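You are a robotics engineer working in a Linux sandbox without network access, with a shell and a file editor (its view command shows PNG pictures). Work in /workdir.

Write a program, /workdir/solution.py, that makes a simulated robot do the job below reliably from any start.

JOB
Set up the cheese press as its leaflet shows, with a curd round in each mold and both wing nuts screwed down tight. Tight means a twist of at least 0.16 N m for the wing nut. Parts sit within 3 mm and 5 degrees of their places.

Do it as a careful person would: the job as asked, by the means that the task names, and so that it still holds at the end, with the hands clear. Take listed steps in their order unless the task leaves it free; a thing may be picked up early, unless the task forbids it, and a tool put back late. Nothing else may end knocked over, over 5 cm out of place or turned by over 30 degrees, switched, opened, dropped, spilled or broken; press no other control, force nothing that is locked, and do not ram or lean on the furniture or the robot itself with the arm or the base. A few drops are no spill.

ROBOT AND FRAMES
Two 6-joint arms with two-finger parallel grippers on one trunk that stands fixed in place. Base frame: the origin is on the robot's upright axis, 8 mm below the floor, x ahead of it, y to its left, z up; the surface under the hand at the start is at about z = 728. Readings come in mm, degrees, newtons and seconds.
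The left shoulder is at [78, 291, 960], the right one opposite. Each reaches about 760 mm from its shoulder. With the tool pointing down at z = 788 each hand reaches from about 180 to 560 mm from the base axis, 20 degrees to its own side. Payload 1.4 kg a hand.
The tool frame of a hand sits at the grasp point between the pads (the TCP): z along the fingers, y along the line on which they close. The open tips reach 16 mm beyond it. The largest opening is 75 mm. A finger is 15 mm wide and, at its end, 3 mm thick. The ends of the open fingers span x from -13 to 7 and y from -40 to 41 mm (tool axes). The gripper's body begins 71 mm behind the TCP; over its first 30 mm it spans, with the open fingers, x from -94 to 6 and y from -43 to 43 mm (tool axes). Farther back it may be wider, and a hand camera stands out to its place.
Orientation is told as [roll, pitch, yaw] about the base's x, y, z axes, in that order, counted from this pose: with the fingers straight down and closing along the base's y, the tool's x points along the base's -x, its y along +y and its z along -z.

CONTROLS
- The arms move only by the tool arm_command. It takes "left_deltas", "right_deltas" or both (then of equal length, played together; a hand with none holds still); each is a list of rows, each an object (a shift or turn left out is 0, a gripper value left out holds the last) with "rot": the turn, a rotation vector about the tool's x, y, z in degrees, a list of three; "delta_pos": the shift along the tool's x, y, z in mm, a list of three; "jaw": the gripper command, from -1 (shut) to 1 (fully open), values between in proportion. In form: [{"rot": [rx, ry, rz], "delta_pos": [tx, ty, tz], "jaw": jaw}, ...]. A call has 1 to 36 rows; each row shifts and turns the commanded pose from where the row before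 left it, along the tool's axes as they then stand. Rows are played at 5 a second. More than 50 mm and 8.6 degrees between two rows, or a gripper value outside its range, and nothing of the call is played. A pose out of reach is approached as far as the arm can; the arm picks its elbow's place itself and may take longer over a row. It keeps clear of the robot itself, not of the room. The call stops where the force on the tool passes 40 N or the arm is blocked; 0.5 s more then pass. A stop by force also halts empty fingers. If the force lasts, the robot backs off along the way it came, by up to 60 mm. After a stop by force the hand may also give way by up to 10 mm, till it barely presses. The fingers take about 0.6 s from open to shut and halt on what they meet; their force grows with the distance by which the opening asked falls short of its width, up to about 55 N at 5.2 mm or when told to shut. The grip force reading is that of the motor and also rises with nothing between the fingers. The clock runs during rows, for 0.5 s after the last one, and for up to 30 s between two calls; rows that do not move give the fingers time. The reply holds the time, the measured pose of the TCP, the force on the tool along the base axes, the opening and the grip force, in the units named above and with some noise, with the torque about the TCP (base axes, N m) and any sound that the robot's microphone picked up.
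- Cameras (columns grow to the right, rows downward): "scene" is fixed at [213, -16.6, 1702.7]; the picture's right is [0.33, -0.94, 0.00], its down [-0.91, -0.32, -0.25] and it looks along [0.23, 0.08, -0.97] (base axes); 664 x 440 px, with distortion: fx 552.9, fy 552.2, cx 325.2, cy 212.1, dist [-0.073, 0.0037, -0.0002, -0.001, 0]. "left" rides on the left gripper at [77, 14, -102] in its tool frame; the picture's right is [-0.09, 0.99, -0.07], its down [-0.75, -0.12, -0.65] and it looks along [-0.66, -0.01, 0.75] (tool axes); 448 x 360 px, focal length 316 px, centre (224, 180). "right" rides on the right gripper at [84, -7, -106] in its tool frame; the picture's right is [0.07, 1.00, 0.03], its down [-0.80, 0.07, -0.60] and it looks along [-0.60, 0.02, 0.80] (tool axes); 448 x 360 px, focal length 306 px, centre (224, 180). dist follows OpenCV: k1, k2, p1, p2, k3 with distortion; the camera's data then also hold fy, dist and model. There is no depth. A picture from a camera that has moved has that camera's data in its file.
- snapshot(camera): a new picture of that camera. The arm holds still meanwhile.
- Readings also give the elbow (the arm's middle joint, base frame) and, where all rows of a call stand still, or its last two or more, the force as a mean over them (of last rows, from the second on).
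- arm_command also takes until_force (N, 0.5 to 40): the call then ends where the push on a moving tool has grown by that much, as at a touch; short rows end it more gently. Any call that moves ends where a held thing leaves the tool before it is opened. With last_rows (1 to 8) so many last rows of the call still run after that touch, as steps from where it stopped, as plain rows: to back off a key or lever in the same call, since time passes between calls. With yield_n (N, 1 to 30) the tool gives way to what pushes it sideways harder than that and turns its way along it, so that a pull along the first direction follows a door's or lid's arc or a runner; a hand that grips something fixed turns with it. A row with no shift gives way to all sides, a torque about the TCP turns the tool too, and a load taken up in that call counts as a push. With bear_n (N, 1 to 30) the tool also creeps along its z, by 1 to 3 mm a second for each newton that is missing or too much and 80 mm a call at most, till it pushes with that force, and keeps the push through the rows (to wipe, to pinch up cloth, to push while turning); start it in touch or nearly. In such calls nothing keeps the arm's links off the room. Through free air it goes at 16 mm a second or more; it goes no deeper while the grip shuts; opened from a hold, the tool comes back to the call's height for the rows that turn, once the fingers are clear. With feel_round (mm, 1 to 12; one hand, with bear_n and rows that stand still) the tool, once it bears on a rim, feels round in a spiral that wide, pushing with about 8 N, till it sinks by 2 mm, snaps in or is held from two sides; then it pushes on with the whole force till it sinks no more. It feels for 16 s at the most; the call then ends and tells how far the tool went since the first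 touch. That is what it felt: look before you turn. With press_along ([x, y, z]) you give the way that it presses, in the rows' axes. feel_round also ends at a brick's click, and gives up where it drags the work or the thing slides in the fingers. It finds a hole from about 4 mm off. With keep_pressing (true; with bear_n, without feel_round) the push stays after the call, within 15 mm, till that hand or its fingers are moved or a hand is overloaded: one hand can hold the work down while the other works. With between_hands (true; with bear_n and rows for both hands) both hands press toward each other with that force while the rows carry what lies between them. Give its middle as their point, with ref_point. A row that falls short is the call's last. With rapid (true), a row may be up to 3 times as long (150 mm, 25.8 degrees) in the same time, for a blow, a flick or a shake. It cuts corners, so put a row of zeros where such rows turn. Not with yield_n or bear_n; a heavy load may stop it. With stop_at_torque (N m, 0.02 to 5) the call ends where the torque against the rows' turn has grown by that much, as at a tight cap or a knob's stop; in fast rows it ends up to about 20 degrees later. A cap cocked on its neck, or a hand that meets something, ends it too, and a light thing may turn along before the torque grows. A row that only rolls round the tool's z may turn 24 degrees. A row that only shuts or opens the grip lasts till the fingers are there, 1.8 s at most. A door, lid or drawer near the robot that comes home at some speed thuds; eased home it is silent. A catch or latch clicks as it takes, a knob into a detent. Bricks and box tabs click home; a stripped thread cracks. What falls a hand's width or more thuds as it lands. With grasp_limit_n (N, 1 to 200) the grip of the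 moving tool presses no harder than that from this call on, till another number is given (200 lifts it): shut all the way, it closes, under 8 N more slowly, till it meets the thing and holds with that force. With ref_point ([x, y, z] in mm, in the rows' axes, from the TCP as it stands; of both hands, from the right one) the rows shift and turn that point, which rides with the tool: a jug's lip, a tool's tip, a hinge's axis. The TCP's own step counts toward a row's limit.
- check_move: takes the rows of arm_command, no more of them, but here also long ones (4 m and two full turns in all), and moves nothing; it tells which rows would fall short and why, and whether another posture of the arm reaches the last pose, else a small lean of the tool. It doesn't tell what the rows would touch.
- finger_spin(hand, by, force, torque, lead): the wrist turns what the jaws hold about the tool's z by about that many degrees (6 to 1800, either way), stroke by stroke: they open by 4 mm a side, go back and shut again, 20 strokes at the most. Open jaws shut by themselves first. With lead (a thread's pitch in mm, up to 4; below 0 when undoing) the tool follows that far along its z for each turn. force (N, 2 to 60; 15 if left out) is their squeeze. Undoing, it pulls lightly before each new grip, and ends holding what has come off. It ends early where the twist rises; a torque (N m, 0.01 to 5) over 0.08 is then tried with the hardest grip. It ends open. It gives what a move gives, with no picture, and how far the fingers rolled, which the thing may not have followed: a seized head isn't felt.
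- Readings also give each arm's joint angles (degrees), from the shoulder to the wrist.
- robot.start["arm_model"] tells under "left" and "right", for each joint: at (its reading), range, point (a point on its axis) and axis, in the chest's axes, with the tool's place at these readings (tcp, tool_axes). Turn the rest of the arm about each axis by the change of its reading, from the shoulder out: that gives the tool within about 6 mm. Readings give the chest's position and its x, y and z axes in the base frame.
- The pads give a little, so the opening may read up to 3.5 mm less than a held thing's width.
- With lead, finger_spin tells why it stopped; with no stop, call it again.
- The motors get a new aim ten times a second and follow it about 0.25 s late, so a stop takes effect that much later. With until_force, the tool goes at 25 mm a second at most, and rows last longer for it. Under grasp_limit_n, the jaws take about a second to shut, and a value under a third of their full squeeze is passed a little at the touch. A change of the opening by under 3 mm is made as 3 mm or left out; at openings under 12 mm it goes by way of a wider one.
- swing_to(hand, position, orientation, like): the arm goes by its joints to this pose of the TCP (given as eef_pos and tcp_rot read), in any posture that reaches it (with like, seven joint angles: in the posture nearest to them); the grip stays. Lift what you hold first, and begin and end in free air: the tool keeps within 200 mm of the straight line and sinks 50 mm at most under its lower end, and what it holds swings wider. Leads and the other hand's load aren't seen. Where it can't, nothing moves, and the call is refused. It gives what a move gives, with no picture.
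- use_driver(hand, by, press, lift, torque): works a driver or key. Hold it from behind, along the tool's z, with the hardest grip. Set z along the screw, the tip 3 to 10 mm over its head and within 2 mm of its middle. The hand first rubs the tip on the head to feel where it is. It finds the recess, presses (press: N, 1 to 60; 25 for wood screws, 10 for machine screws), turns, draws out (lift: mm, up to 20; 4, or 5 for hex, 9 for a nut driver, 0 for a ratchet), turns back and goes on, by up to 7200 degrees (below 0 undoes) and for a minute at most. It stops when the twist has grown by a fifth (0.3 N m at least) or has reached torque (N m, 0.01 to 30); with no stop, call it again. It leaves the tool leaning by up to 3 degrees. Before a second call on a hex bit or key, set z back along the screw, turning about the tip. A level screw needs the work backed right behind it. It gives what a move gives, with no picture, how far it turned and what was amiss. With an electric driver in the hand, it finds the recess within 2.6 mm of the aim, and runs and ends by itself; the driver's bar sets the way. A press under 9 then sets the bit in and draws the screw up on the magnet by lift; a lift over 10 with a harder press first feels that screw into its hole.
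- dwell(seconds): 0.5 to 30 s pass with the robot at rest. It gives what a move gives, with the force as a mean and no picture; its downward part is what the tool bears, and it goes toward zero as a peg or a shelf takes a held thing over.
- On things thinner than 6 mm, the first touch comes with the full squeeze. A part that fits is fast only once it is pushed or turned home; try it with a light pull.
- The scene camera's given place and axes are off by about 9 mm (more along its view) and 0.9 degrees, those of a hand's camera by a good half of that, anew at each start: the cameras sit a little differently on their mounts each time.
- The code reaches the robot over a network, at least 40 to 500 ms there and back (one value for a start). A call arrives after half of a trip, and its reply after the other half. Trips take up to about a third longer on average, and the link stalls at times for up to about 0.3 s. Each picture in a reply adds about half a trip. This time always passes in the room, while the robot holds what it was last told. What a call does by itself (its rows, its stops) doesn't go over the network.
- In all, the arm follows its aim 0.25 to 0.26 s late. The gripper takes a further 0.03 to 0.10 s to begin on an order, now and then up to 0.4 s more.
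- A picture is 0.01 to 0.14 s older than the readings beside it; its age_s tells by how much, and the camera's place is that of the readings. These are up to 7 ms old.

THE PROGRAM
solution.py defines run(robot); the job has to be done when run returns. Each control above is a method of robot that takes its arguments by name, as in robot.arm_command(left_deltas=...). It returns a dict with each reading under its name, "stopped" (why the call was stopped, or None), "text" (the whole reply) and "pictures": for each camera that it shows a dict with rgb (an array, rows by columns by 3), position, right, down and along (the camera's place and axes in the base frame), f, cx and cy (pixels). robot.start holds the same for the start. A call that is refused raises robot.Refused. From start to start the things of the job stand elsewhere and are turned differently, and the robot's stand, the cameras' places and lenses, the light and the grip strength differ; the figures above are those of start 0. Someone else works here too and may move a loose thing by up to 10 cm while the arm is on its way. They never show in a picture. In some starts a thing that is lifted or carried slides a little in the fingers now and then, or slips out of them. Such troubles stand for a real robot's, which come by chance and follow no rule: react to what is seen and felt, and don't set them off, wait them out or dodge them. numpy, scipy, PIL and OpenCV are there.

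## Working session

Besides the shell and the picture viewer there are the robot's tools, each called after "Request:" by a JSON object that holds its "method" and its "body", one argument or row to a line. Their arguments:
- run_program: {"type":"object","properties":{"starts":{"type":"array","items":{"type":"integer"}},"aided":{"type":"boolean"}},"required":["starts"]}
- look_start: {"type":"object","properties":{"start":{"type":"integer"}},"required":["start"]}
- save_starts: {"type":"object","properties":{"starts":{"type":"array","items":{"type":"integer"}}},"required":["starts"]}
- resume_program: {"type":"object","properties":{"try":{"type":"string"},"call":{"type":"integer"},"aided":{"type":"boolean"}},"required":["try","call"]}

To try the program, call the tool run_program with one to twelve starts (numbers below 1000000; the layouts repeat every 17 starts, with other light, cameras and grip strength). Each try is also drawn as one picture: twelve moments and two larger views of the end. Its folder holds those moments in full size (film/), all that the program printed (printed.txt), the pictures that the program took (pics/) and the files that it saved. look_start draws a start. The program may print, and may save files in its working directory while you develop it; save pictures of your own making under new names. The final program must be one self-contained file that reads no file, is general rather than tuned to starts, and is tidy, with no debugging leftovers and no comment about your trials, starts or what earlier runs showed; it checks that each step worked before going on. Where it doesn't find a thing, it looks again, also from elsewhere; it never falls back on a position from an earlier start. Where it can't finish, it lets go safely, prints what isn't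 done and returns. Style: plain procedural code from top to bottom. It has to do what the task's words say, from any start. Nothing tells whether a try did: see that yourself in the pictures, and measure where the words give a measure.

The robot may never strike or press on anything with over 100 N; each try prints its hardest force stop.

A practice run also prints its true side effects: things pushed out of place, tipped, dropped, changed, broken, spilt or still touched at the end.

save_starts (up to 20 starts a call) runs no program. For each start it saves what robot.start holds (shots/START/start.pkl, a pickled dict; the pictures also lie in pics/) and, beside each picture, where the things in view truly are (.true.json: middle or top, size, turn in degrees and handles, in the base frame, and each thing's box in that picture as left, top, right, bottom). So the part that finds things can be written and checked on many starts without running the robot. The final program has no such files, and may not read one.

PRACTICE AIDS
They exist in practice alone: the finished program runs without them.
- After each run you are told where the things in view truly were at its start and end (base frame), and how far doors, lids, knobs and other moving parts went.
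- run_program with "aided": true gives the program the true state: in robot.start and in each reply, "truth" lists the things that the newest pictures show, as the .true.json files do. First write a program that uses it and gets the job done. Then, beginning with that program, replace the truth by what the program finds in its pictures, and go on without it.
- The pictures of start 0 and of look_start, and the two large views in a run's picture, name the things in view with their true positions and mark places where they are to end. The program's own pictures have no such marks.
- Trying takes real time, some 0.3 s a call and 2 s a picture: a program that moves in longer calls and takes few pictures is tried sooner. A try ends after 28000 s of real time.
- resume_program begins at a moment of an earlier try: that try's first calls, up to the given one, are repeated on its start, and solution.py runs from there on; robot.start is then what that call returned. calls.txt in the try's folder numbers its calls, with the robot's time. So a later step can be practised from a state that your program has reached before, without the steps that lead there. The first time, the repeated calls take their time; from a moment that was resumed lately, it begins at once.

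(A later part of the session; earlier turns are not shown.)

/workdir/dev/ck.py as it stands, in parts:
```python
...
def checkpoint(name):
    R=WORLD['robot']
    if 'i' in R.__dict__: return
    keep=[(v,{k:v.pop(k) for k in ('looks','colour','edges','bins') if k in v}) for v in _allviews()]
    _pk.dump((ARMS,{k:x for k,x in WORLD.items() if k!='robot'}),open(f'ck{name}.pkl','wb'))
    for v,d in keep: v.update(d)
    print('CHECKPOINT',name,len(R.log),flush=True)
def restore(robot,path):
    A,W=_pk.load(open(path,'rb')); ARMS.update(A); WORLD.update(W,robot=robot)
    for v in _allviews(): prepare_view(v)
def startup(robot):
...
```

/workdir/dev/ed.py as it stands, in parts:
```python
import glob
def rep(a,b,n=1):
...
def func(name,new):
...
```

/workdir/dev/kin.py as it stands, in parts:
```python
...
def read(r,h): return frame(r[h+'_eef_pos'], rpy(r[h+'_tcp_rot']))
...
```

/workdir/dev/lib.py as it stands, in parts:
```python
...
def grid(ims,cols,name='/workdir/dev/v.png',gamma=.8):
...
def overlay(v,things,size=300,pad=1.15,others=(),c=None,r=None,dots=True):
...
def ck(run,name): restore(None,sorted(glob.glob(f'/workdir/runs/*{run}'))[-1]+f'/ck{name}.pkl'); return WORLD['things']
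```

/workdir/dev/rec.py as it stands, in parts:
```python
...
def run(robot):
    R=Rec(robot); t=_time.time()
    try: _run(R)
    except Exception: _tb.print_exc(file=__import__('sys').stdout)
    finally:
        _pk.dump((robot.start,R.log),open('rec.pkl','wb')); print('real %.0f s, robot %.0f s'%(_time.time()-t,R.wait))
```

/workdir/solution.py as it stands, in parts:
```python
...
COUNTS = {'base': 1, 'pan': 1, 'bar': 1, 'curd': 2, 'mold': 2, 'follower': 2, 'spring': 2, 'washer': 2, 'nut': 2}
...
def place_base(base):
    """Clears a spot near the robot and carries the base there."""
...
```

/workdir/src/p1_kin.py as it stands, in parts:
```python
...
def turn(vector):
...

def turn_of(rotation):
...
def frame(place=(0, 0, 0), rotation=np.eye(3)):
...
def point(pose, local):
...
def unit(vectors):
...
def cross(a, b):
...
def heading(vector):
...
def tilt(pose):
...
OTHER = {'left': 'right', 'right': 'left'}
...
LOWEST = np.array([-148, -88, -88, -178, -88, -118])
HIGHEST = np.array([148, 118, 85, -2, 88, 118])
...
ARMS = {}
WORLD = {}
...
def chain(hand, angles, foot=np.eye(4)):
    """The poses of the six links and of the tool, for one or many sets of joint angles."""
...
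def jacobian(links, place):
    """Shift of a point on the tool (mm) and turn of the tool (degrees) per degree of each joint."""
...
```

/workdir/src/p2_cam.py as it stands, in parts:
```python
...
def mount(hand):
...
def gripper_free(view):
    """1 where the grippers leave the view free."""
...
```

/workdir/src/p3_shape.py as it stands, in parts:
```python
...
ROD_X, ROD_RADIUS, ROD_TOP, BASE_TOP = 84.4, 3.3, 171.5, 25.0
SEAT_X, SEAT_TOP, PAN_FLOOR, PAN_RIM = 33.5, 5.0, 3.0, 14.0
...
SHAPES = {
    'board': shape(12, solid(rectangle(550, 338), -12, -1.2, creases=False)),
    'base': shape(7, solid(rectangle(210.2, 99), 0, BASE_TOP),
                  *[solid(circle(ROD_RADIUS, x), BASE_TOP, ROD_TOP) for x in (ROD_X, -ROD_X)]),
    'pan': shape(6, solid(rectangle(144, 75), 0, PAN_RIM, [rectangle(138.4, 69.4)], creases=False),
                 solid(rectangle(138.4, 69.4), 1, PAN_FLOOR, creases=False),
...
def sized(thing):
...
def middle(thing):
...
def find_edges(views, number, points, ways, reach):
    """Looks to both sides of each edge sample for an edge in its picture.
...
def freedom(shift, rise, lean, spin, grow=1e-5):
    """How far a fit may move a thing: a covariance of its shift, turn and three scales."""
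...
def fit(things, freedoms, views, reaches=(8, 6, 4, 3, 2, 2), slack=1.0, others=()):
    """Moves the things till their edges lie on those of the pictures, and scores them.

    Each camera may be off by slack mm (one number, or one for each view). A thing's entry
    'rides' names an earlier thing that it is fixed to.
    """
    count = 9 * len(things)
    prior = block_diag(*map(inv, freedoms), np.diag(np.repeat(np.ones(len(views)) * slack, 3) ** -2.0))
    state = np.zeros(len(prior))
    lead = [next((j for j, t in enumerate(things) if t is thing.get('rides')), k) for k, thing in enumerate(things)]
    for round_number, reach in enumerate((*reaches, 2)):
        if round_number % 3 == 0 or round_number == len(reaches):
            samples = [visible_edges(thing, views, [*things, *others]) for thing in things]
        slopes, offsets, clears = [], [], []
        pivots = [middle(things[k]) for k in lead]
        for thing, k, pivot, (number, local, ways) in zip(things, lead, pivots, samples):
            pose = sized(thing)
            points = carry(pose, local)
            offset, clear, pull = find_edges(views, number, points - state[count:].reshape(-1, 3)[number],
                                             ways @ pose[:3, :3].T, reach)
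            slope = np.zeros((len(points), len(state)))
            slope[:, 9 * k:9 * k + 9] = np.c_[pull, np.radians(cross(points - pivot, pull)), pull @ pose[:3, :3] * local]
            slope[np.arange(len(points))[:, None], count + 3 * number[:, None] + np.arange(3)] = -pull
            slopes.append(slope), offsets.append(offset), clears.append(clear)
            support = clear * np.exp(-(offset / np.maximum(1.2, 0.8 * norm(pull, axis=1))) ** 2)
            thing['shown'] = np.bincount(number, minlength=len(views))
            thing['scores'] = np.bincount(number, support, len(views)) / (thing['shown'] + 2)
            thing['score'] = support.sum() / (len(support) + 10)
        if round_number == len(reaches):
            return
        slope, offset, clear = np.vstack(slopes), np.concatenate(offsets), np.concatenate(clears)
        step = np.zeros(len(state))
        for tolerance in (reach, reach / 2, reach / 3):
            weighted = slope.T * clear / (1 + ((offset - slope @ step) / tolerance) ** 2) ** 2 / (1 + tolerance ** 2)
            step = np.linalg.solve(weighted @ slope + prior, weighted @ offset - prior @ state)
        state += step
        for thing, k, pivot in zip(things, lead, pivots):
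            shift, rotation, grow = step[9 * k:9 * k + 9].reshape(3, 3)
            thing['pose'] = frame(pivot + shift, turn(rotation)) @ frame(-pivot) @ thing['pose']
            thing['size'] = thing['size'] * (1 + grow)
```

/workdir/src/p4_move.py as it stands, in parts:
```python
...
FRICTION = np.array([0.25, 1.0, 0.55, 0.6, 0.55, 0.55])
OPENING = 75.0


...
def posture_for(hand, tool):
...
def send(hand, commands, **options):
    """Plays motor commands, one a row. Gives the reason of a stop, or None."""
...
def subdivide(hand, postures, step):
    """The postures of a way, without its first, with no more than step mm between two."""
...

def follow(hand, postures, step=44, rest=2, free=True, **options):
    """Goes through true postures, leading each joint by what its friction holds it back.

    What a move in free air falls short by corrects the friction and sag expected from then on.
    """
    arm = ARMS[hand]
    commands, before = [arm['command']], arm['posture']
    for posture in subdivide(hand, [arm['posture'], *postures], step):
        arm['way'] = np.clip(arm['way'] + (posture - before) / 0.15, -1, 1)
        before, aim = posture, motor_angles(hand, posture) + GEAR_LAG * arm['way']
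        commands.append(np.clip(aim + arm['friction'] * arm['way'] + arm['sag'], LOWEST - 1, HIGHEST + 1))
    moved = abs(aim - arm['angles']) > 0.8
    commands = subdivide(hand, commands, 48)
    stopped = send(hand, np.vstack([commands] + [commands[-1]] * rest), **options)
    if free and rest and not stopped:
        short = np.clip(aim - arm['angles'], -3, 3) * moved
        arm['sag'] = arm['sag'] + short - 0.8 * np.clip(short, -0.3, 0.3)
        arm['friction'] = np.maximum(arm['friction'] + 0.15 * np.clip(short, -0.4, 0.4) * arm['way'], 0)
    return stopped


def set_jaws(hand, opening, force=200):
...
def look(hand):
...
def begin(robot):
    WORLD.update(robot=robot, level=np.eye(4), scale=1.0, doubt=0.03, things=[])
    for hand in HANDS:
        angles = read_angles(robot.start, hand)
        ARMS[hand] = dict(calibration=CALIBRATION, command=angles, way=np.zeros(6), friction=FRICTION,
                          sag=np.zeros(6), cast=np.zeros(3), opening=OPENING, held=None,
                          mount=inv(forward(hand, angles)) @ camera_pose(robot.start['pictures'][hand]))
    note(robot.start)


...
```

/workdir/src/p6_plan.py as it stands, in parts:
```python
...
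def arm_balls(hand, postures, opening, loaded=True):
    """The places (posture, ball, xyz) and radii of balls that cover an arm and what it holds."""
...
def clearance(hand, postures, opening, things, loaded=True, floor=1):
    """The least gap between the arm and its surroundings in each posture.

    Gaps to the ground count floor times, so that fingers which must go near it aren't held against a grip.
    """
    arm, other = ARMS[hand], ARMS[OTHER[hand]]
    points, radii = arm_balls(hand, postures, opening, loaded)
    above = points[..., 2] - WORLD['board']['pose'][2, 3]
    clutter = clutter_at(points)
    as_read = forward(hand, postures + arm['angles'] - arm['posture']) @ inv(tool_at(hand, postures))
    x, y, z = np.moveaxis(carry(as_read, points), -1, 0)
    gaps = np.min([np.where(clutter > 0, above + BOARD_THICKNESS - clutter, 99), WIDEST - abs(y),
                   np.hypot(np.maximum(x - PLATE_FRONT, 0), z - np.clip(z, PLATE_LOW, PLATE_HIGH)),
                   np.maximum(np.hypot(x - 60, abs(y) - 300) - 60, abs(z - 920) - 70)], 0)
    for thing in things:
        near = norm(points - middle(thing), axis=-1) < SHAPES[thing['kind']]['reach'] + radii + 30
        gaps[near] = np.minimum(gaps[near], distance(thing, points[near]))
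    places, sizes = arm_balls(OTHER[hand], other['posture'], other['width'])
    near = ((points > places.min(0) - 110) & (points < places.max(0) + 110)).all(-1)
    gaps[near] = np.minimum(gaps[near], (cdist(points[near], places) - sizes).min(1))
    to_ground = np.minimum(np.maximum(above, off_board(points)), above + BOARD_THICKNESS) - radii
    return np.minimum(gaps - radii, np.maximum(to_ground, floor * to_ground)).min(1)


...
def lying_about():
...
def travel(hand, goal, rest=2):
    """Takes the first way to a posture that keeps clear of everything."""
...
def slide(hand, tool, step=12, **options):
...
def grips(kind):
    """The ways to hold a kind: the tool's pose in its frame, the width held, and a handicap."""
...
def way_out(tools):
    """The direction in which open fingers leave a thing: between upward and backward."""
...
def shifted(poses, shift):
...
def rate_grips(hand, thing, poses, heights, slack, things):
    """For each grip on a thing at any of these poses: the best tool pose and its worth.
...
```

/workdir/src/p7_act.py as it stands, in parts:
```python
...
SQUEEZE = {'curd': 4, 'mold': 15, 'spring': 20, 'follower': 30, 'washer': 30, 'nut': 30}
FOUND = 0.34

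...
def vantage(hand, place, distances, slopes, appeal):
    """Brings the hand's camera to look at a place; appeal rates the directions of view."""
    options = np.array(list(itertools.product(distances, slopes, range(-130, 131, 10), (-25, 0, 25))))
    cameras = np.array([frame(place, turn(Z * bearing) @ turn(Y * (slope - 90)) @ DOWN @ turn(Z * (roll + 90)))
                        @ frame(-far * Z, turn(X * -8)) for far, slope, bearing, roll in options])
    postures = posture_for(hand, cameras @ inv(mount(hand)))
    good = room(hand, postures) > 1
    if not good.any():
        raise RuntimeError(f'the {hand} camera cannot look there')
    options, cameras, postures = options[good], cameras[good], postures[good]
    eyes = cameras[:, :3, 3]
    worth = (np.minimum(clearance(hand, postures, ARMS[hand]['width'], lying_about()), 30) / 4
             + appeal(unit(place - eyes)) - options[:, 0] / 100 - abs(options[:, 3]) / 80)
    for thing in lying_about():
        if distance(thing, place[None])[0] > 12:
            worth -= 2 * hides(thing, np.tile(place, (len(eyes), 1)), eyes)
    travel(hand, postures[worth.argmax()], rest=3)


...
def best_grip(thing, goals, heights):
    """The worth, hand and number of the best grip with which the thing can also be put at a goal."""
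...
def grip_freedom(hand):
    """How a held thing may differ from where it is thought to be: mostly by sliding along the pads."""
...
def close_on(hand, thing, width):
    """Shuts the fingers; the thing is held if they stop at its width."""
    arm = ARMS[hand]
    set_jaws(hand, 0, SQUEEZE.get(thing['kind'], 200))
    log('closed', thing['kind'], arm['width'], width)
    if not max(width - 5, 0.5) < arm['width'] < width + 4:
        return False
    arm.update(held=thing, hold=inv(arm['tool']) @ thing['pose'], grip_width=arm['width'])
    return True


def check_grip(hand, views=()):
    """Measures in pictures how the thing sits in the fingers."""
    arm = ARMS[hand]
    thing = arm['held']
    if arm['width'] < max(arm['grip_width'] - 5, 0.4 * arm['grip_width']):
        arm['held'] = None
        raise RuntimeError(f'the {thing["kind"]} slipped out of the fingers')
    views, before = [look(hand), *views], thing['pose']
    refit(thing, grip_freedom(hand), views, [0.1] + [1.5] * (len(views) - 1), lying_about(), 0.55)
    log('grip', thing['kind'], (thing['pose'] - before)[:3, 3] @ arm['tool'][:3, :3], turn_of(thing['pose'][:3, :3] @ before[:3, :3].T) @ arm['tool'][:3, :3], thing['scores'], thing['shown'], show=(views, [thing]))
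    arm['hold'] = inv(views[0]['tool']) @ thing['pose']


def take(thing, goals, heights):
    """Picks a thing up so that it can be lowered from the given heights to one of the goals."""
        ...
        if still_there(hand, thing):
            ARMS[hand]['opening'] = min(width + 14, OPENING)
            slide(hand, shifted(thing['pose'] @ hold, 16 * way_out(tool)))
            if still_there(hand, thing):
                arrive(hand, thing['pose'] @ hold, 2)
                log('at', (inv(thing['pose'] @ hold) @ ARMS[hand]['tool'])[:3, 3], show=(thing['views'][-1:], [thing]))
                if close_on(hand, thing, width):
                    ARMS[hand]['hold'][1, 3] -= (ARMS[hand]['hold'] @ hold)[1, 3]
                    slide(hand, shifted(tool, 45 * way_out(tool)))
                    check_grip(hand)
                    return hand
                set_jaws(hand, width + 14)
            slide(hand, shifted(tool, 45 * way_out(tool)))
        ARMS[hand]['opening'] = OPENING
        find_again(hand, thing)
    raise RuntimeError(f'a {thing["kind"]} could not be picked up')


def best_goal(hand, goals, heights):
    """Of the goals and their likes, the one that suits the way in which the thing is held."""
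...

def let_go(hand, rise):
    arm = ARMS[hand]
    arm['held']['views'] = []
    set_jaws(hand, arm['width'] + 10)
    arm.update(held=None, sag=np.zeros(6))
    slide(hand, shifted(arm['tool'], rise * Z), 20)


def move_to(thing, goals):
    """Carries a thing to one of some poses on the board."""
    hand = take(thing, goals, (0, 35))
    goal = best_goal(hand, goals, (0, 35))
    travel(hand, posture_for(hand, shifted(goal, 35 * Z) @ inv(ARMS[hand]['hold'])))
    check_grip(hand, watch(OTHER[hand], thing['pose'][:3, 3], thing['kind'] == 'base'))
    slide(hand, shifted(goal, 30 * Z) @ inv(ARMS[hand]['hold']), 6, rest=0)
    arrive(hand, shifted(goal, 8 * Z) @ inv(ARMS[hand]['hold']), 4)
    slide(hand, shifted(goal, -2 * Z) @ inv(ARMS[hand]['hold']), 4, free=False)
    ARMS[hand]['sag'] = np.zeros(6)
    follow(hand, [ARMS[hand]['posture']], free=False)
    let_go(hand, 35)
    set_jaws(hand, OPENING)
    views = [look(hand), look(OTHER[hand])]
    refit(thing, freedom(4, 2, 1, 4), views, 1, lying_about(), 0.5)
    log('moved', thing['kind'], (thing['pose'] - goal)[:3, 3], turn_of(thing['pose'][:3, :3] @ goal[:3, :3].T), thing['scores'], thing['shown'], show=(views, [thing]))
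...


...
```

```bash
cd /workdir/dev && cat > e1.py <<'EOF'
from ed import *
rep("""OPENING = 75.0
""","""STIFFNESS = np.array([80, 80, 80, 10, 10, 10])
OPENING = 75.0
""")
rep("""def follow(hand""","""def droop(hand, posture):
    \"\"\"By how much the joints give under the weight of what the hand bears.\"\"\"
    arm = ARMS[hand]
    if not arm['load']:
        return 0
    links = chain(hand, posture)
    lever = np.degrees(jacobian(links, (links[-1] @ arm['hold'])[:3, 3])[2]) / 1000
    return np.degrees(arm['load'] * lever / STIFFNESS)


def follow(hand""")
rep("""        commands.append(np.clip(aim + arm['friction'] * arm['way'] + arm['sag'], LOWEST - 1, HIGHEST + 1))
""","""        lead = arm['friction'] * arm['way'] + arm['sag'] + droop(hand, posture)
        commands.append(np.clip(aim + lead, LOWEST - 1, HIGHEST + 1))
""")
rep("opening=OPENING, held=None,","opening=OPENING, held=None, load=0, ahead=[],")
rep("""    places, sizes = arm_balls(OTHER[hand], other['posture'], other['width'])
    near = ((points > places.min(0) - 110) & (points < places.max(0) + 110)).all(-1)
    gaps[near] = np.minimum(gaps[near], (cdist(points[near], places) - sizes).min(1))
""","""    for posture in (other['posture'], *other['ahead']):
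        places, sizes = arm_balls(OTHER[hand], posture, other['width'])
        near = ((points > places.min(0) - 110) & (points < places.max(0) + 110)).all(-1)
        gaps[near] = np.minimum(gaps[near], (cdist(points[near], places) - sizes).min(1))
""")
rep("""        arm['held'] = None
        raise""","""        arm.update(held=None, load=0)
        raise""")
rep("""grip_width=arm['width'])
    return True""","""grip_width=arm['width'],
               load=WEIGHT.get(thing['kind'], 0) * WORLD['scale'] ** 3)
    return True""")
rep("FOUND = 0.34","WEIGHT = {'base': 5.35, 'bar': 0.75, 'pan': 0.5, 'curd': 0.6}\nFOUND = 0.34")
rep("""[1, 3]
                    slide(hand, shifted(tool, 45 * way_out(tool)))
""","""[1, 3]
                    slide(hand, shifted(ARMS[hand]['tool'], 16 * Z), 6, rest=0)
                    slide(hand, shifted(tool, 45 * way_out(tool)))
""")
rep("""    ARMS[hand]['sag'] = np.zeros(6)
    follow(hand, [ARMS[hand]['posture']], free=False)
    let_go""","""    let_go""")
func('let_go','''
def let_go(hand, rise):
    """Takes the strain off the arm, so that it doesn't jump, opens the fingers and withdraws."""
    arm = ARMS[hand]
    arm['held']['views'] = []
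    send(hand, subdivide(hand, [arm['command'], arm['angles']], 15))
    arm.update(held=None, load=0, sag=np.zeros(6))
    set_jaws(hand, arm['width'] + 10)
    slide(hand, shifted(arm['tool'], rise * Z), 20)
    arm['ahead'] = []
''')
# rotation slack
rep("""    prior = block_diag(*map(inv, freedoms), np.diag(np.repeat(np.ones(len(views)) * slack, 3) ** -2.0))
""","""    slack, eyes = np.ones(len(views)) * slack, np.array([view['pose'][:3, 3] for view in views])
    prior = block_diag(*map(inv, freedoms), np.diag(np.repeat(np.c_[slack, np.minimum(slack, 1) / 4], 3) ** -2.0))
""")
rep("""            offset, clear, pull = find_edges(views, number, points - state[count:].reshape(-1, 3)[number],
                                             ways @ pose[:3, :3].T, reach)
""","""            shift, rotation = state[count:].reshape(-1, 2, 3)[number].transpose(1, 0, 2)
            seen = points + shift + np.radians(cross(rotation, points - eyes[number]))
            offset, clear, pull = find_edges(views, number, seen, ways @ pose[:3, :3].T, reach)
""")
rep("""count + 3 * number[:, None] + np.arange(3)] = -pull
""","""count + 6 * number[:, None] + np.arange(6)] = \\
                np.c_[pull, np.radians(cross(points - eyes[number], pull))]
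""")
rep("""        if round_number == len(reaches):
            return
""","""        if round_number == len(reaches):
            log_slack(views, state[count:])
            return
""")
rep("""    if not good.any():
        raise RuntimeError(f'the {hand} camera cannot look there')
    options, cameras, postures = options[good], cameras[good], postures[good]
    eyes = cameras[:, :3, 3]
    worth = (np.minimum(clearance(hand, postures, ARMS[hand]['width'], lying_about()), 30) / 4
             + appeal(unit(place - eyes)) - options[:, 0] / 100 - abs(options[:, 3]) / 80)
""","""    options, eyes, postures = options[good], cameras[good, :3, 3], postures[good]
    gaps = clearance(hand, postures, ARMS[hand]['width'], lying_about()) if good.any() else np.zeros(1)
    if gaps.max() < 5:
        raise RuntimeError(f'the {hand} camera cannot look there')
    worth = appeal(unit(place - eyes)) - 30 * np.exp(-gaps / 8) - options[:, 0] / 100 - abs(options[:, 3]) / 80
    balls, radii = arm_balls(OTHER[hand], ARMS[OTHER[hand]]['posture'], ARMS[OTHER[hand]]['width'], False)
    beyond = np.maximum((balls - place) @ unit(eyes - place).T, 30)
    aside = norm(balls[:, None] - place - beyond[..., None] * unit(eyes - place), axis=-1) - radii[:, None]
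    worth += np.clip(aside.min(0), -10, 15) / 8
""")
EOF
python e1.py
cat > logf.py <<'EOF'
SHOWN=[]
def log_slack(views,state):
    for v,(s,r) in zip(views,state.reshape(-1,2,3)): v['fitted']=frame(v['pose'][:3,3]-s,turn(-r)@v['pose'][:3,:3])
def log(*a,show=None):
    R=WORLD.get('robot'); i=R.__dict__.get('i',len(R.log)) if R else 0
    line=' '.join(['[%d %.0fs]'%(i,R.clock if R else 0)]+[('['+' '.join(('%.1f' if abs(x).max()>1 and x.dtype.kind=='f' else '%.2f' if x.dtype.kind=='f' else '%d')%y for y in x.ravel())+']') if isinstance(x,np.ndarray) else '%.2f'%x if isinstance(x,float) else str(x) for x in a])
    if R and 'i' not in R.__dict__: open('log.txt','a').write(line+'\n')
    elif not WORLD.get('quiet'): print(line,flush=True)
    if show and R: SHOWN.append((i,a[0],[dict({k:v[k] for k in('f','centre','hand','tool','width','other')},pose=v.get('fitted',v['pose']),jpg=cv2.imencode('.jpg',v['rgb'],[1,97])[1]) for v in show[0]],[{k:x for k,x in t.items() if k not in('views','rides')} for t in show[1]]))
EOF
sed -i "s|_pk.dump((robot.start,R.log),open('rec.pkl','wb'));|_pk.dump((robot.start,R.log),open('rec.pkl','wb')); _pk.dump(SHOWN,open('shown.pkl','wb'));|" rec.py
cat > sh.py <<'EOF'
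# usage: sh.py run_start i j k ... [r=radius s=size c=cols both=1]: overlays of logged pictures
from lib import *
S=pickle.load(open(sorted(glob.glob(f'/workdir/runs/*{sys.argv[1]}'))[-1]+'/shown.pkl','rb')); I=[]
o=dict(a.split('=') for a in sys.argv[2:] if '=' in a)
for i,a,vs,ts in S:
    if str(i) in sys.argv[2:]:
        for v in vs:
            v['rgb']=cv2.imdecode(v['jpg'],1); v['free']=gripper_free(v)
            for dots in ([0,1] if 'both' in o else [int(o.get('d',1))]):
                im=overlay(v,ts,int(o.get('s',400)),r=float(o.get('r',0)) or max(30,SHAPES[ts[0]['kind']]['reach']*1.1),dots=dots); cv2.putText(im,f'{i} {a} {v["hand"]}',(4,14),0,.5,(255,255,0),1); I.append(im)
grid(I,min(len(I),int(o.get('c',4))))
EOF
cat > ../src/p8_set.py <<'EOF'
# ---------------------------------------------------------------- setting the parts up

# In the leaflet's order: each kind's distance from the base's middle, the height of its place, and
# the height of the top of what it has to pass over or into on its way there.
STACK = {'pan': (0, 25, ROD_TOP), 'curd': (SEAT_X, 30, 30), 'mold': (SEAT_X, 28, 66.4),
         'follower': (SEAT_X, 66.4, 85.6), 'bar': (0, 106.4, ROD_TOP), 'spring': (ROD_X, 123.8, ROD_TOP),
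         'washer': (ROD_X, 148.8, ROD_TOP), 'nut': (ROD_X, 157.5, ROD_TOP)}


def press():
    base = WORLD['base']
    return [base] + [thing for thing in WORLD['things'] if thing.get('rides') is base]


def on_press(x, height):
    return WORLD['base']['pose'] @ frame(np.array([x, 0, height]) * WORLD['scale'])


def in_press(place):
    return point(inv(sized(WORLD['base'])), place)


def sight(hand, trust, views=()):
    """Measures the held thing against the press, with both hands' cameras."""
    arm, parts = ARMS[hand], press()
    thing, views = arm['held'], [look(hand), look(OTHER[hand]), *views]
    check_width(hand)
    before, was = thing['pose'], parts[0]['pose']
    fit([*parts, thing], [freedom(2, 2, 0.4, 1) / trust ** 2] * len(parts) + [grip_freedom(hand) / trust ** 2], views,
        (8, 6, 4, 3, 3, 2, 2, 2), [0.1] + [2] * (len(views) - 1), [other for other in lying_about() if all(other is not part for part in parts)])
    arm['hold'] = inv(views[0]['tool']) @ thing['pose']
    log('sight', 'base', (parts[0]['pose'] - was)[:3, 3], parts[0]['scores'], thing['kind'], (thing['pose'] - before)[:3, 3], turn_of(thing['pose'][:3, :3] @ before[:3, :3].T), thing['scores'], thing['shown'], show=(views, [thing, *parts]))


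def bring(hand, pose, step=12, **options):
    return slide(hand, pose @ inv(ARMS[hand]['hold']), step, **options)


def peck(hand, x, top, hole, lean, within):
    """Dips the held thing on to a top again and again, correcting its aim, till it goes over it.

    hole is the place along the thing's x that has to meet the top. With within, it's enough that
    the thing comes to rest that near its aim.
    """
    thing, lead = ARMS[hand]['held'], np.zeros(3)
    for attempt in range(12):
        swivel = np.degrees(lead[1] / (2 * hole)) if hole else 0
        aim = on_press(x + hole, top) @ frame(lead, turn(Z * swivel) @ turn(Y * lean)) @ frame(-hole * X * WORLD['scale'])
        bring(hand, shifted(aim, 8 * Z), 6, rest=1, free=False)
        bring(hand, shifted(aim, (-1.5 if within else -5.5) * Z), 3.5, free=False)
        guess = in_press(point(sized(thing), hole * X)) - [x + hole, 0, top]
        sight(hand, 2)
        miss = in_press(point(sized(thing), hole * X)) - [x + hole, 0, top]
        log('peck', hole, 'lead', lead, 'guess', guess, 'miss', miss, ARMS[hand]['force'])
        if norm(miss[:2]) < within * (1 + attempt / 6) or (not within and miss[2] < -2):
            return
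        lead[:2] -= 0.7 * np.clip(miss[:2], -3, 3)
    raise RuntimeError(f'the {thing["kind"]} does not go into its place')


def set_up(thing, side):
    """Takes a part to its place on the press."""
    kind = thing['kind']
    x, low, top = STACK[kind][0] * side, *STACK[kind][1:]
    rise = (max(top, low + 15) - low + 20) * WORLD['scale']
    heights = np.linspace(0, rise, 2 + int(rise / 35))
    hand = take(thing, [on_press(x, low)], heights)
    arm = ARMS[hand]
    arm['hold'] = arm['hold'] @ inv(best_goal(hand, [on_press(x, low)], heights)) @ on_press(x, low)
    tool = on_press(x, low) @ inv(arm['hold'])
    travel(hand, posture_for(hand, shifted(tool, rise * Z)))
    arm['ahead'] = [posture_for(hand, tool)]
    own = on_press(0, 0)[:3, 0] if not x else unit((tool @ mount(hand))[:3, 2] * [1, 1, 0])
    vantage(OTHER[hand], on_press(x, top)[:3, 3], (200, 240, 280, 330)[not x:], (20, 30, 40, 50),
            lambda way: 3 * abs(cross(way, own)[:, 2]))
    sight(hand, 0.5)
    if not x:
        first = ROD_X * np.sign(in_press(tool[:3, 3])[0] + 1e-6)
        for hole in (first, -first):
            peck(hand, x, top, hole, 4.5 * np.sign(first), 0)
    elif top > low:
        peck(hand, x, top, 0, 0, 0)
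    for height in np.arange(top - 25, low + 8, -30):
        bring(hand, on_press(x, height), 8, free=False)
        log('down', in_press(thing['pose'][:3, 3]) - [x, 0, height], arm['force'])
    if kind in ('curd', 'mold'):
        peck(hand, x, low, 0, 0, 0.8)
    else:
        bring(hand, on_press(x, low - 1), 6, free=False)
    log('down', in_press(thing['pose'][:3, 3]) - [x, 0, low], arm['force'])
    let_go(hand, rise)
    parts, views = press(), [look(hand), look(OTHER[hand])]
    fit([*parts, thing], [freedom(2, 2, 0.4, 1)] * len(parts) + [freedom(2, 2, 3, 2)], views, (8, 6, 4, 3, 3, 2, 2, 2), [0.1, 2])
    log('SET', kind, in_press(thing['pose'][:3, 3]) - [x, 0, low], tilt(thing['pose']), thing['scores'], thing['shown'], show=(views, [thing, *parts]))
    thing['rides'] = WORLD['base']


EOF
python - <<'EOF'
from ed import *
rep("""def check_grip(hand, views=()):""","""def check_width(hand):
    arm = ARMS[hand]
    if arm['width'] < max(arm['grip_width'] - 5, 0.4 * arm['grip_width']):
        kind = arm['held']['kind']
        arm.update(held=None, load=0)
        raise RuntimeError(f'the {kind} slipped out of the fingers')


def check_grip(hand, views=()):""")
rep("""    if arm['width'] < max(arm['grip_width'] - 5, 0.4 * arm['grip_width']):
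        arm.update(held=None, load=0)
        raise RuntimeError(f'the {thing["kind"]} slipped out of the fingers')
""","""    check_width(hand)
""")
EOF
cat > t14.py <<'EOF'
from lib import *
import warnings; warnings.simplefilter('ignore')
T=ck(sys.argv[1],'b'); WORLD['base']=b=T[0]
if b['pose'][1,0]<0: b['pose']=b['pose']@frame(rotation=turn(Z*180))
for kind in STACK:
    P=sorted([t for t in T if t['kind']==kind],key=lambda t:-middle(t)[1])
    for t,side in zip(P,(1,-1)):
        x,low,top=STACK[kind][0]*side,*STACK[kind][1:]; rise=(max(top,low+15)-low+20); H=np.linspace(0,rise,2+int(rise/35)); t0=time.time()
        w,h,n=best_grip(t,[on_press(x,low)],H); tool,w2=rate_grips(h,t,[on_press(x,low)],H,8,[o for o in T if o is not t])
        print(kind,side,'%.1f'%w,h,n,'put %.1f'%w2[n],'pitch %.0f'%(180-tilt(tool[n])),'yaw %.0f'%heading(-tool[n][:,0]),grips(kind)[0][n][:3,3],posture_for(h,tool[n]).round(),'%.1fs'%(time.time()-t0))
        t['pose']=on_press(x,low)
EOF
python t14.py 014_start109
```

```text
Traceback (most recent call last):
  File "/workdir/dev/t14.py", line 9, in <module>
    w,h,n=best_grip(t,[on_press(x,low)],H); tool,w2=rate_grips(h,t,[on_press(x,low)],H,8,[o for o in T if o is not t])
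          ~~~~~~~~~^^^^^^^^^^^^^^^^^^^^^^^
  File "/workdir/src/p7_act.py", line 82, in best_grip
    worth = (rate_grips(hand, thing, [thing['pose']], (), 14, lying_about())[1] - grips(thing['kind'])[2]
             ~~~~~~~~~~^^^^^^^^^^^^^^^^^^^^^^^^^^^^^^^^^^^^^^^^^^^^^^^^^^^^^
  File "/workdir/src/p6_plan.py", line 224, in rate_grips
    worth[chosen] = rate_tools(hand, tools[chosen], shifts, min(width + slack, OPENING), things)
                    ~~~~~~~~~~^^^^^^^^^^^^^^^^^^^^^^^^^^^^^^^^^^^^^^^^^^^^^^^^^^^^^^^^^^^^^^^^^^
  File "/workdir/src/p6_plan.py", line 207, in rate_tools
    gaps[left] = np.minimum(gaps[left], clearance(hand, stage[left], opening, things, False, 4))
                                        ~~~~~~~~~^^^^^^^^^^^^^^^^^^^^^^^^^^^^^^^^^^^^^^^^^^^^^^
  File "/workdir/src/p6_plan.py", line 70, in clearance
    for posture in (other['posture'], *other['ahead']):
                                       ~~~~~^^^^^^^^^
KeyError: 'ahead'
```

```bash
cd /workdir/dev && sed -i "s|    for v in _allviews(): prepare_view(v)|    for v in _allviews(): prepare_view(v)\n    for a in ARMS.values(): a.setdefault('ahead',[]); a.setdefault('load',0)|" ck.py && python t14.py 014_start109
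```

```text
pan 1 -13.7 right 44 put -3.3 pitch 10 yaw 92 [-8.71 36.94 21.28] [ 48.  39.   8. -53.   8.  43.] 0.2s
curd 1 -37.7 left 39 put -6.1 pitch 50 yaw 77 [10.28  0.   28.87] [-18.  45.  23. -72. -50.  97.] 0.2s
curd -1 -6.0 right 11 put -1.6 pitch 0 yaw 47 [-0.15  0.   28.45] [ 41.  49. -12. -36.   1.   6.] 0.3s
mold 1 -3.9 left 11 put -1.6 pitch 0 yaw -43 [-0.15  0.   52.94] [-42.  47. -15. -32.  -1.  -2.] 0.3s
mold -1 -11.5 right 7 put -5.8 pitch 40 yaw -43 [-3.97  0.   51.44] [ 51.  40.   2. -37. -39. -96.] 0.2s
follower 1 -3.7 left 11 put -1.6 pitch 0 yaw -43 [ 0.15  0.   39.65] [-42.  46. -18. -27.  -1.  -2.] 0.2s
follower -1 -3.3 right 11 put -1.6 pitch 0 yaw 47 [ 0.15  0.   39.65] [ 41.  45. -17. -27.   1.   6.] 0.2s
bar 1 -5.0 left 30 put -2.0 pitch 10 yaw -88 [-0.93  0.   18.16] [-46.  39. -13. -33.  -8. -42.] 0.1s
spring 1 -7.9 left 11 put -2.3 pitch 0 yaw 32 [ 0.46  0.   23.31] [-30.  30.  -2. -27.  -1.  61.] 0.3s
spring -1 -8.1 right 11 put -2.4 pitch 0 yaw -43 [ 0.46  0.   23.31] [ 28.  29.   0. -28.   0. -71.] 0.3s
washer 1 -4.8 left 10 put -2.2 pitch 0 yaw -28 [ 1.85  0.   17.81] [-35.  35. -15. -20.  -1.   6.] 0.2s
washer -1 -6.0 right 9 put -1.6 pitch 5 yaw 32 [ 0.75  0.   17.92] [ 34.  30.  -8. -27.   0.  -2.] 0.2s
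nut 1 -inf right 0 put -16.5 pitch 50 yaw 92 [-8.39  0.   15.06] [ 42.  26.   8. -71.  36.  37.] 0.1s
nut -1 -5.4 right 28 put -1.9 pitch 15 yaw 2 [-0.   -1.59 25.22] [ 34.  20.   3. -35.  -8. -32.] 0.1s
```

```bash
cd /workdir/dev && cat > x5.py <<'EOF'
STEPS=[(k,s) for k in STACK for s in (1,-1)[:COUNTS[k]]]
def run(robot):
    if RESUME: restore(robot,RESUME)
    else: startup(robot); WORLD['next']=-1; checkpoint('s')
    WORLD['base']=b=WORLD['things'][0]
    if WORLD.get('next',-1)<0:
        place_base(b); WORLD['next']=0
        if b['pose'][1,0]<0: b['pose']=b['pose']@frame(rotation=turn(Z*180))
        checkpoint('0')
    for k,s in STEPS[WORLD['next']:UPTO]:
        t=max((t for t in WORLD['things'] if t['kind']==k and 'rides' not in t),key=lambda t:middle(t)[1]*s)
        set_up(t,s); WORLD['next']+=1; checkpoint(WORLD['next'])
EOF
cat > build.py <<'EOF'
# usage: build.py [dev files] [from=run_start:ck] [upto=n]
import glob,sys,re
o=dict(a.split('=') for a in sys.argv[1:] if '=' in a); X=[a for a in sys.argv[1:] if '=' not in a]
src=''.join(open(f).read() for f in sorted(glob.glob('/workdir/src/p*.py')))
R=None
if 'from' in o:
    d,c=o['from'].split(':'); d=sorted(glob.glob('/workdir/runs/*'+d+'*'))[-1]; R=f'{d}/ck{c}.pkl'
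    print(d,re.findall(r'ck%s=\d+'%c,open(d+'/printed.txt').read()))
if X: src+=f'RESUME={R!r}; UPTO={o.get("upto",99)}\n'
for x in X: src+=open(f'/workdir/dev/{x}.py').read()+'\n\n'
src=src.rstrip('\n')+'\n'
compile(src,'solution.py','exec'); open('/workdir/solution.py','w').write(src); print(src.count('\n'),'lines')
EOF
sed -i "s|print('CHECKPOINT',name,len(R.log),flush=True)|print(f'ck{name}={len(R.log)}',end=' ',flush=True)|" ck.py
python build.py logf ck x5 rec from=014_start102:s upto=3
```

```text
/workdir/runs/014_start102 []
1671 lines
```

Request:
{"method": "resume_program", "body": {
  "try": "014_start102",
  "call": 52,
  "aided": true
}}

```text
start 102: the program ran to its end; ended at 309 s after 148 calls; force stops 0; side effects: none; picture: runs/015_start102/film.png
truly, at the start (base frame, mm): press base middle [468.0, -3.0, 829.0], turned -97.0 degrees; drip pan middle [350.0, 17.0, 752.0], turned 83.0 degrees; pressure bar middle [234.0, -2.0, 750.0], turned -97.0 degrees; curd round middle [386.0, 215.0, 760.0], turned 84.0 degrees; cheese mold middle [575.0, 203.0, 764.0], turned -162.0 degrees; wooden follower middle [567.0, 111.0, 756.0], turned -108.0 degrees; blue spring middle [455.0, 128.0, 754.0], turned 167.0 degrees; thick washer middle [311.0, 205.0, 746.0], turned -27.0 degrees; curd round middle [452.0, -211.0, 760.0], turned -65.0 degrees; cheese mold middle [562.0, -147.0, 766.0], turned -108.0 degrees; wooden follower middle [346.0, -187.0, 762.0], turned -1.0 degrees; blue spring middle [264.0, -142.0, 754.0], turned -14.0 degrees; thick washer middle [285.0, -180.0, 746.0], turned -134.0 degrees; wing nut middle [245.0, 138.0, 750.0], turned -119.0 degrees; wing nut middle [289.0, -242.0, 752.0], turned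 33.0 degrees; blue work board middle [376.0, 9.0, 735.0], turned -90.0 degrees
truly, at the end (base frame, mm): press base middle [328.0, 2.0, 829.0], turned -89.0 degrees; drip pan middle [328.0, 3.0, 779.0], turned 91.0 degrees; pressure bar middle [234.0, -2.0, 750.0], turned -97.0 degrees; curd round middle [389.0, 218.0, 760.0], turned 83.0 degrees; cheese mold middle [575.0, 203.0, 764.0], turned -162.0 degrees; wooden follower middle [567.0, 111.0, 756.0], turned -108.0 degrees; blue spring middle [455.0, 128.0, 754.0], turned 167.0 degrees; thick washer middle [312.0, 205.0, 746.0], turned -27.0 degrees; curd round middle [452.0, -211.0, 760.0], turned -65.0 degrees; cheese mold middle [563.0, -147.0, 766.0], turned -108.0 degrees; wooden follower middle [346.0, -187.0, 762.0], turned -1.0 degrees; blue spring middle [264.0, -142.0, 754.0], turned -14.0 degrees; thick washer middle [285.0, -180.0, 746.0], turned -134.0 degrees; wing nut middle [247.0, 141.0, 749.0], turned -119.0 degrees; wing nut middle [289.0, -242.0, 752.0], turned 33.0 degrees; folded red t-shirt middle [312.0, 412.0, 760.0], turned -89.0 degrees
ck0=54 ck1=90 Traceback (most recent call last):
  File "solution.py", line 1668, in run
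    try: _run(R)
         ~~~~^^^
  File "solution.py", line 1643, in run
    set_up(t,s); WORLD['next']+=1; checkpoint(WORLD['next'])
    ~~~~~~^^^^^
  File "solution.py", line 1568, in set_up
    hand = take(thing, [on_press(x, low)], heights)
  File "solution.py", line 1407, in take
    raise RuntimeError(f'a {thing["kind"]} could not be picked up')
RuntimeError: a curd could not be picked up
real 300 s, robot 291 s
```

```bash
cd /workdir && cut -c1-200 runs/015_start102/log.txt; head -2 runs/015_start102/calls.txt; tail -1 runs/015_start102/calls.txt
```

```text
[0 0s] spot [318.0 -3.0 739.1] ['pan']
[0 0s] take pan [338.0 13.3 751.0] tilt 1 left 66 -8.7
[2 83s] still pan [-0.65 -0.06 0.62] [0.68 0.71 0.66 0.51 0.60 0.60 0.04] 210
[8 94s] take pan [307.1 83.5 751.8] tilt 1 left 66 -8.7
[10 99s] still pan [-0.70 0.32 -0.41] [0.63 0.64 0.58 0.69] 215
[12 100s] still pan [0.10 -0.68 0.68] [0.63 0.64 0.57 0.70 0.70] 197
[13 102s] at [0.8 -1.0 -0.2]
[14 103s] closed pan 2.00 3.05
[17 106s] grip pan [-0.63 -0.25 -0.15] [0.07 0.32 0.09] [0.71] [163]
[19 111s] grip pan [0.2 0.4 -1.5] [-1.5 0.3 -0.1] [0.71] [163]
[30 124s] moved pan [0.8 -2.9 2.5] [-0.42 0.49 -0.10] [0.65 0.00] [220 0]
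[30 124s] take base [455.8 -7.3 827.3] tilt 0 left 364 -4.1
[32 128s] still base [-0.39 -0.07 0.24] [0.60 0.76 0.78 0.80 0.74 0.71 0.70] 139
[34 129s] still base [0.73 0.22 0.36] [0.76 0.78 0.81 0.74 0.71 0.72 0.72] 138
[37 133s] at [-1.8 -1.8 -3.7]
[38 134s] closed base 6.80 6.71
[41 137s] grip base [0.6 2.4 1.3] [-0.87 -0.00 0.13] [0.70] [105]
[45 146s] grip base [0.29 0.68 0.50] [-0.24 -0.04 0.11] [0.75 0.55] [105 137]
[54 157s] moved base [-2.2 1.1 1.7] [-0.17 0.03 0.03] [0.74 0.70] [137 178]
[54 157s] take pan [450.9 237.2 752.4] tilt 1 left 44 -13.6
[57 162s] still pan [-0.10 0.24 -0.86] [0.65 0.00 0.60] 258
[59 164s] still pan [0.33 -0.43 0.06] [0.65 0.00 0.61 0.66] 250
[60 166s] at [1.0 1.0 1.1]
[61 167s] closed pan 2.00 3.05
[64 170s] grip pan [-1.0 0.8 -0.1] [-0.55 -0.47 -0.07] [0.68] [209]
[68 179s] sight base [2.1 1.3 -0.9] [0.85 0.72] pan [-0.69 0.52 -0.40] [0.27 -0.55 -0.17] [0.66 0.50] [209 208]
[72 182s] sight base [-0.54 -0.55 -0.05] [0.80 0.74] pan [0.01 0.75 0.07] [0.57 0.42 -0.28] [0.65 0.45] [211 272]
[72 182s] peck 84.40 lead [0.00 0.00 0.00] guess [1.3 1.6 1.3] miss [2.7 0.8 2.2] [3.0 -3.4 5.0]
[76 186s] sight base [-0.25 -0.04 0.26] [0.83 0.75] pan [0.05 0.56 -0.42] [0.27 0.12 -0.09] [0.65 0.46] [211 277]
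[76 186s] peck 84.40 lead [-1.9 -0.6 0.0] guess [-1.0 -0.1 -6.0] miss [-0.3 -0.5 -6.3] [0.3 0.9 2.2]
[80 189s] sight base [0.30 0.17 0.45] [0.81 0.80] pan [-0.02 0.49 -0.51] [0.26 0.17 0.03] [0.63 0.45] [210 306]
[80 189s] peck -84.40 lead [0.00 0.00 0.00] guess [0.1 -0.4 -6.5] miss [0.5 -0.1 -7.8] [4.7 -4.5 0.9]
[81 190s] down [0.1 0.8 -1.1] [-4.4 2.6 -2.2]
[82 192s] down [0.4 0.6 1.5] [-1.0 -0.1 1.1]
[83 194s] down [0.49 0.54 0.04] [0.10 -0.50 0.90]
[84 196s] down [0.7 0.5 1.9] [-0.7 -0.4 1.4]
[85 199s] down [0.6 0.8 3.0] [-0.6 -0.4 2.5]
[90 204s] SET pan [0.9 -0.0 2.1] 1.09 [0.72 0.68] [210 171]
[90 204s] take curd [376.3 211.4 758.7] tilt 1 left 11 -5.2
[93 210s] still curd [-0.23 0.18 0.65] [0.70 0.71 0.75 0.68 0.74 0.73 0.71] 78
[95 212s] still curd [-0.39 -0.30 -0.43] [0.71 0.75 0.68 0.74 0.73 0.71 0.74] 78
[97 215s] at [0.7 -1.8 0.3]
[98 217s] closed curd 39.40 46.78
[106 234s] take curd [376.7 209.4 758.0] tilt 1 left 11 -5.2
[108 236s] still curd [-0.48 -0.01 0.21] [0.76 0.76 0.79 0.73] 79
[110 238s] still curd [0.10 0.19 0.07] [0.76 0.76 0.79 0.73 0.75] 79
[111 240s] at [0.2 0.1 1.4]
[112 242s] closed curd 39.80 46.78
[120 260s] take curd [377.3 210.9 758.3] tilt 1 left 11 -5.3
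[122 262s] still curd [-0.71 -0.46 0.28] [0.74 0.79 0.78 0.73] 79
[124 264s] still curd [0.10 -0.22 -0.01] [0.74 0.79 0.78 0.73 0.74] 79
[125 265s] at [0.4 1.2 0.8]
[126 267s] closed curd 39.80 46.78
[134 285s] take curd [377.5 212.5 758.1] tilt 1 left 11 -5.3
[136 288s] still curd [-0.65 -0.10 0.38] [0.74 0.79 0.76 0.72] 78
[138 289s] still curd [0.42 0.26 -0.01] [0.74 0.79 0.76 0.73 0.77] 79
[139 291s] at [-0.3 1.6 -0.1]
[140 293s] closed curd 39.80 46.78
1 2.4 s arm_command
2 4.4 s arm_command
200 309.3 s snapshot
```

```bash
cd /workdir/dev && python - <<'EOF'
from ed import *
rep("max(width - 5, 0.5) < arm['width']","max(width - (12 if thing['kind'] == 'curd' else 5), 0.5) < arm['width']")
rep("'pan': (0, 25, ROD_TOP), 'curd': (SEAT_X, 30, 30), 'mold': (SEAT_X, 28, 66.4)","'pan': (0, 26, ROD_TOP), 'curd': (SEAT_X, 31, 31), 'mold': (SEAT_X, 29, 67.4)")
s=open('ck.py').read()
s=s.replace("    _pk.dump((ARMS,{k:x","    WORLD['calls']=WORLD.get('calls0',0)+len(R.log)\n    _pk.dump((ARMS,{k:x").replace("={len(R.log)}'","={WORLD[\"calls\"]}'").replace("WORLD.update(W,robot=robot)","WORLD.update(W,robot=robot,calls0=W.get('calls',142 if 'next' in W and W['next']==1 else 52))")
open('ck.py','w').write(s)
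EOF
python build.py logf ck x5 rec from=015_start102:1 upto=12
```

```text
/workdir/runs/015_start102 ['ck1=90']
1672 lines
```

Request:
{"method": "resume_program", "body": {
  "try": "015_start102",
  "call": 142,
  "aided": true
}}

```text
start 102: the program ran to its end; ended at 368 s after 126 calls; force stops 0; side effects: press mould is still touched; picture: runs/016_start102/film.png
truly, at the start (base frame, mm): press base middle [468.0, -3.0, 829.0], turned -97.0 degrees; drip pan middle [350.0, 17.0, 752.0], turned 83.0 degrees; pressure bar middle [234.0, -2.0, 750.0], turned -97.0 degrees; curd round middle [386.0, 215.0, 760.0], turned 84.0 degrees; cheese mold middle [575.0, 203.0, 764.0], turned -162.0 degrees; wooden follower middle [567.0, 111.0, 756.0], turned -108.0 degrees; blue spring middle [455.0, 128.0, 754.0], turned 167.0 degrees; thick washer middle [311.0, 205.0, 746.0], turned -27.0 degrees; curd round middle [452.0, -211.0, 760.0], turned -65.0 degrees; cheese mold middle [562.0, -147.0, 766.0], turned -108.0 degrees; wooden follower middle [346.0, -187.0, 762.0], turned -1.0 degrees; blue spring middle [264.0, -142.0, 754.0], turned -14.0 degrees; thick washer middle [285.0, -180.0, 746.0], turned -134.0 degrees; wing nut middle [245.0, 138.0, 750.0], turned -119.0 degrees; wing nut middle [289.0, -242.0, 752.0], turned 33.0 degrees; blue work board middle [376.0, 9.0, 735.0], turned -90.0 degrees
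truly, at the end (base frame, mm): press base middle [328.0, 2.0, 829.0], turned -89.0 degrees; drip pan middle [328.0, 3.0, 779.0], turned 91.0 degrees; pressure bar middle [234.0, -2.0, 750.0], turned -97.0 degrees; curd round middle [327.0, 36.0, 795.0], turned 55.0 degrees; cheese mold middle [328.0, 36.0, 802.0], turned -103.0 degrees; wooden follower middle [567.0, 111.0, 755.0], turned -108.0 degrees; blue spring middle [455.0, 128.0, 754.0], turned 167.0 degrees; thick washer middle [312.0, 205.0, 746.0], turned -27.0 degrees; curd round middle [327.0, -34.0, 795.0], turned -38.0 degrees; cheese mold middle [328.0, -33.0, 862.0], turned -48.0 degrees; wooden follower middle [346.0, -187.0, 762.0], turned -1.0 degrees; blue spring middle [264.0, -142.0, 754.0], turned -14.0 degrees; thick washer middle [285.0, -180.0, 746.0], turned -134.0 degrees; wing nut middle [289.0, -242.0, 752.0], turned 33.0 degrees; blue work board middle [376.0, 9.0, 735.0], turned -90.0 degrees; napkin middle [280.0, -374.0, 748.0], its own corners [[359.0, -297.0, 773.0], [201.0, -307.0, 742.0], [210.0, -439.0, 733.0], [365.0, -410.0, 739.0]], 24% lying open
ck2=170 ck3=205 ck4=255    [125 368s] arm_command left hand out of reach, approached as far as the arm can: row 22 (row 22: the arm would meet the robot's body; short by 7.0 mm and 2.0 degrees) | left joints allow a turn about the tool's z of: [0.0, -30.0]
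REFUSED swing_to it found no way there; nothing moved
Traceback (most recent call last):
  File "solution.py", line 1669, in run
    try: _run(R)
         ~~~~^^^
  File "solution.py", line 1644, in run
    set_up(t,s); WORLD['next']+=1; checkpoint(WORLD['next'])
    ~~~~~~^^^^^
  File "solution.py", line 1572, in set_up
    travel(hand, posture_for(hand, shifted(tool, rise * Z)))
    ~~~~~~^^^^^^^^^^^^^^^^^^^^^^^^^^^^^^^^^^^^^^^^^^^^^^^^^^
  File "solution.py", line 1128, in travel
    raise RuntimeError(f'the {hand} arm was stopped: {stopped}')
RuntimeError: the left arm was stopped: out of reach
real 271 s, robot 263 s
```

```bash
cd /workdir && grep -v "still\|sight" runs/016_start102/log.txt | cut -c1-170
```

```text
[0 0s] take curd [376.3 211.4 758.7] tilt 1 left 11 -5.2
[7 215s] at [-0.46 -0.91 0.19]
[8 217s] closed curd 39.40 46.78
[11 220s] grip curd [-1.9 2.4 1.0] [-3.4 -5.5 -4.5] [0.54] [43]
[19 233s] peck 0 lead [0.00 0.00 0.00] guess [-2.0 -2.7 3.7] miss [-1.8 -2.6 4.3] [-0.3 0.1 4.6]
[23 236s] peck 0 lead [1.3 1.8 0.0] guess [-0.4 -0.2 3.7] miss [0.5 0.7 2.9] [4.2 -2.6 6.7]
[23 236s] down [0.5 0.7 2.9] [4.2 -2.6 6.7]
[28 240s] SET curd [-1.2 2.8 2.7] 0.63 [0.64 0.56] [79 75]
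[28 240s] take curd [438.0 -215.2 758.5] tilt 1 left 6 -13.1
[34 251s] at [-0.6 1.7 -0.8]
[35 254s] closed curd 41.50 46.78
[38 257s] grip curd [1.4 -0.2 1.6] [1.6 0.1 1.0] [0.58] [53]
[46 271s] peck 0 lead [0.00 0.00 0.00] guess [-2.7 -1.0 3.0] miss [-2.2 -1.5 2.8] [-0.6 -0.3 3.4]
[50 275s] peck 0 lead [1.5 1.0 0.0] guess [0.1 -1.5 3.2] miss [0.2 -1.5 2.9] [0.2 0.9 2.4]
[54 278s] peck 0 lead [1.4 2.1 0.0] guess [-0.7 -1.9 3.4] miss [-0.6 -1.7 2.9] [0.8 0.8 3.3]
[58 282s] peck 0 lead [1.8 3.3 0.0] guess [-1.3 0.0 3.4] miss [-0.6 -0.1 3.0] [0.8 0.3 2.3]
[58 282s] down [-0.6 -0.1 3.0] [0.8 0.3 2.3]
[63 285s] SET curd [-1.4 2.1 3.5] 0.73 [0.66 0.58] [58 56]
[63 285s] take mold [565.2 197.7 763.5] tilt 15 left 7 -9.5
[71 298s] at [0.6 -1.2 1.7]
[72 301s] closed mold 55.80 56.64
[75 304s] grip mold [-0.70 0.26 -0.39] [-0.07 0.03 -0.03] [0.75] [80]
[83 317s] peck 0 lead [0.00 0.00 0.00] guess [-4.2 -2.8 0.7] miss [-4.6 -1.4 0.6] [0.3 -0.1 3.7]
[87 321s] peck 0 lead [2.1 1.0 0.0] guess [-1.1 -0.9 -2.3] miss [-2.0 0.1 -2.5] [1.0 0.2 1.8]
[88 323s] down [-3.1 -1.6 1.4] [0.7 0.5 1.1]
[92 326s] peck 0 lead [0.00 0.00 0.00] guess [-4.2 -4.0 4.8] miss [-4.5 -4.0 4.7] [1.2 -2.7 3.6]
[96 330s] peck 0 lead [2.1 2.1 0.0] guess [-3.0 -3.1 4.6] miss [-3.6 -3.0 4.5] [1.3 -1.1 4.0]
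[100 333s] peck 0 lead [4.2 4.2 0.0] guess [-0.9 0.7 4.5] miss [-1.1 0.7 4.4] [0.0 -1.0 4.0]
[104 336s] peck 0 lead [5.0 3.7 0.0] guess [-0.6 -0.1 4.7] miss [-2.3 0.6 5.0] [-1.2 1.8 3.8]
[108 340s] peck 0 lead [6.6 3.3 0.0] guess [0.9 0.7 1.4] miss [1.0 0.0 1.0] [0.6 0.0 1.7]
[108 340s] down [1.0 0.0 1.0] [0.6 0.0 1.7]
[113 344s] SET mold [0.3 -0.0 1.3] 0.54 [0.67 0.53] [83 95]
[113 344s] take mold [550.6 -152.4 762.2] tilt 24 left 4 -41.7
[120 357s] at [-0.8 1.5 -0.1]
[121 359s] closed mold 56.40 56.64
[124 362s] grip mold [-0.6 1.0 0.5] [-0.2 -1.0 1.4] [0.68] [41]
```

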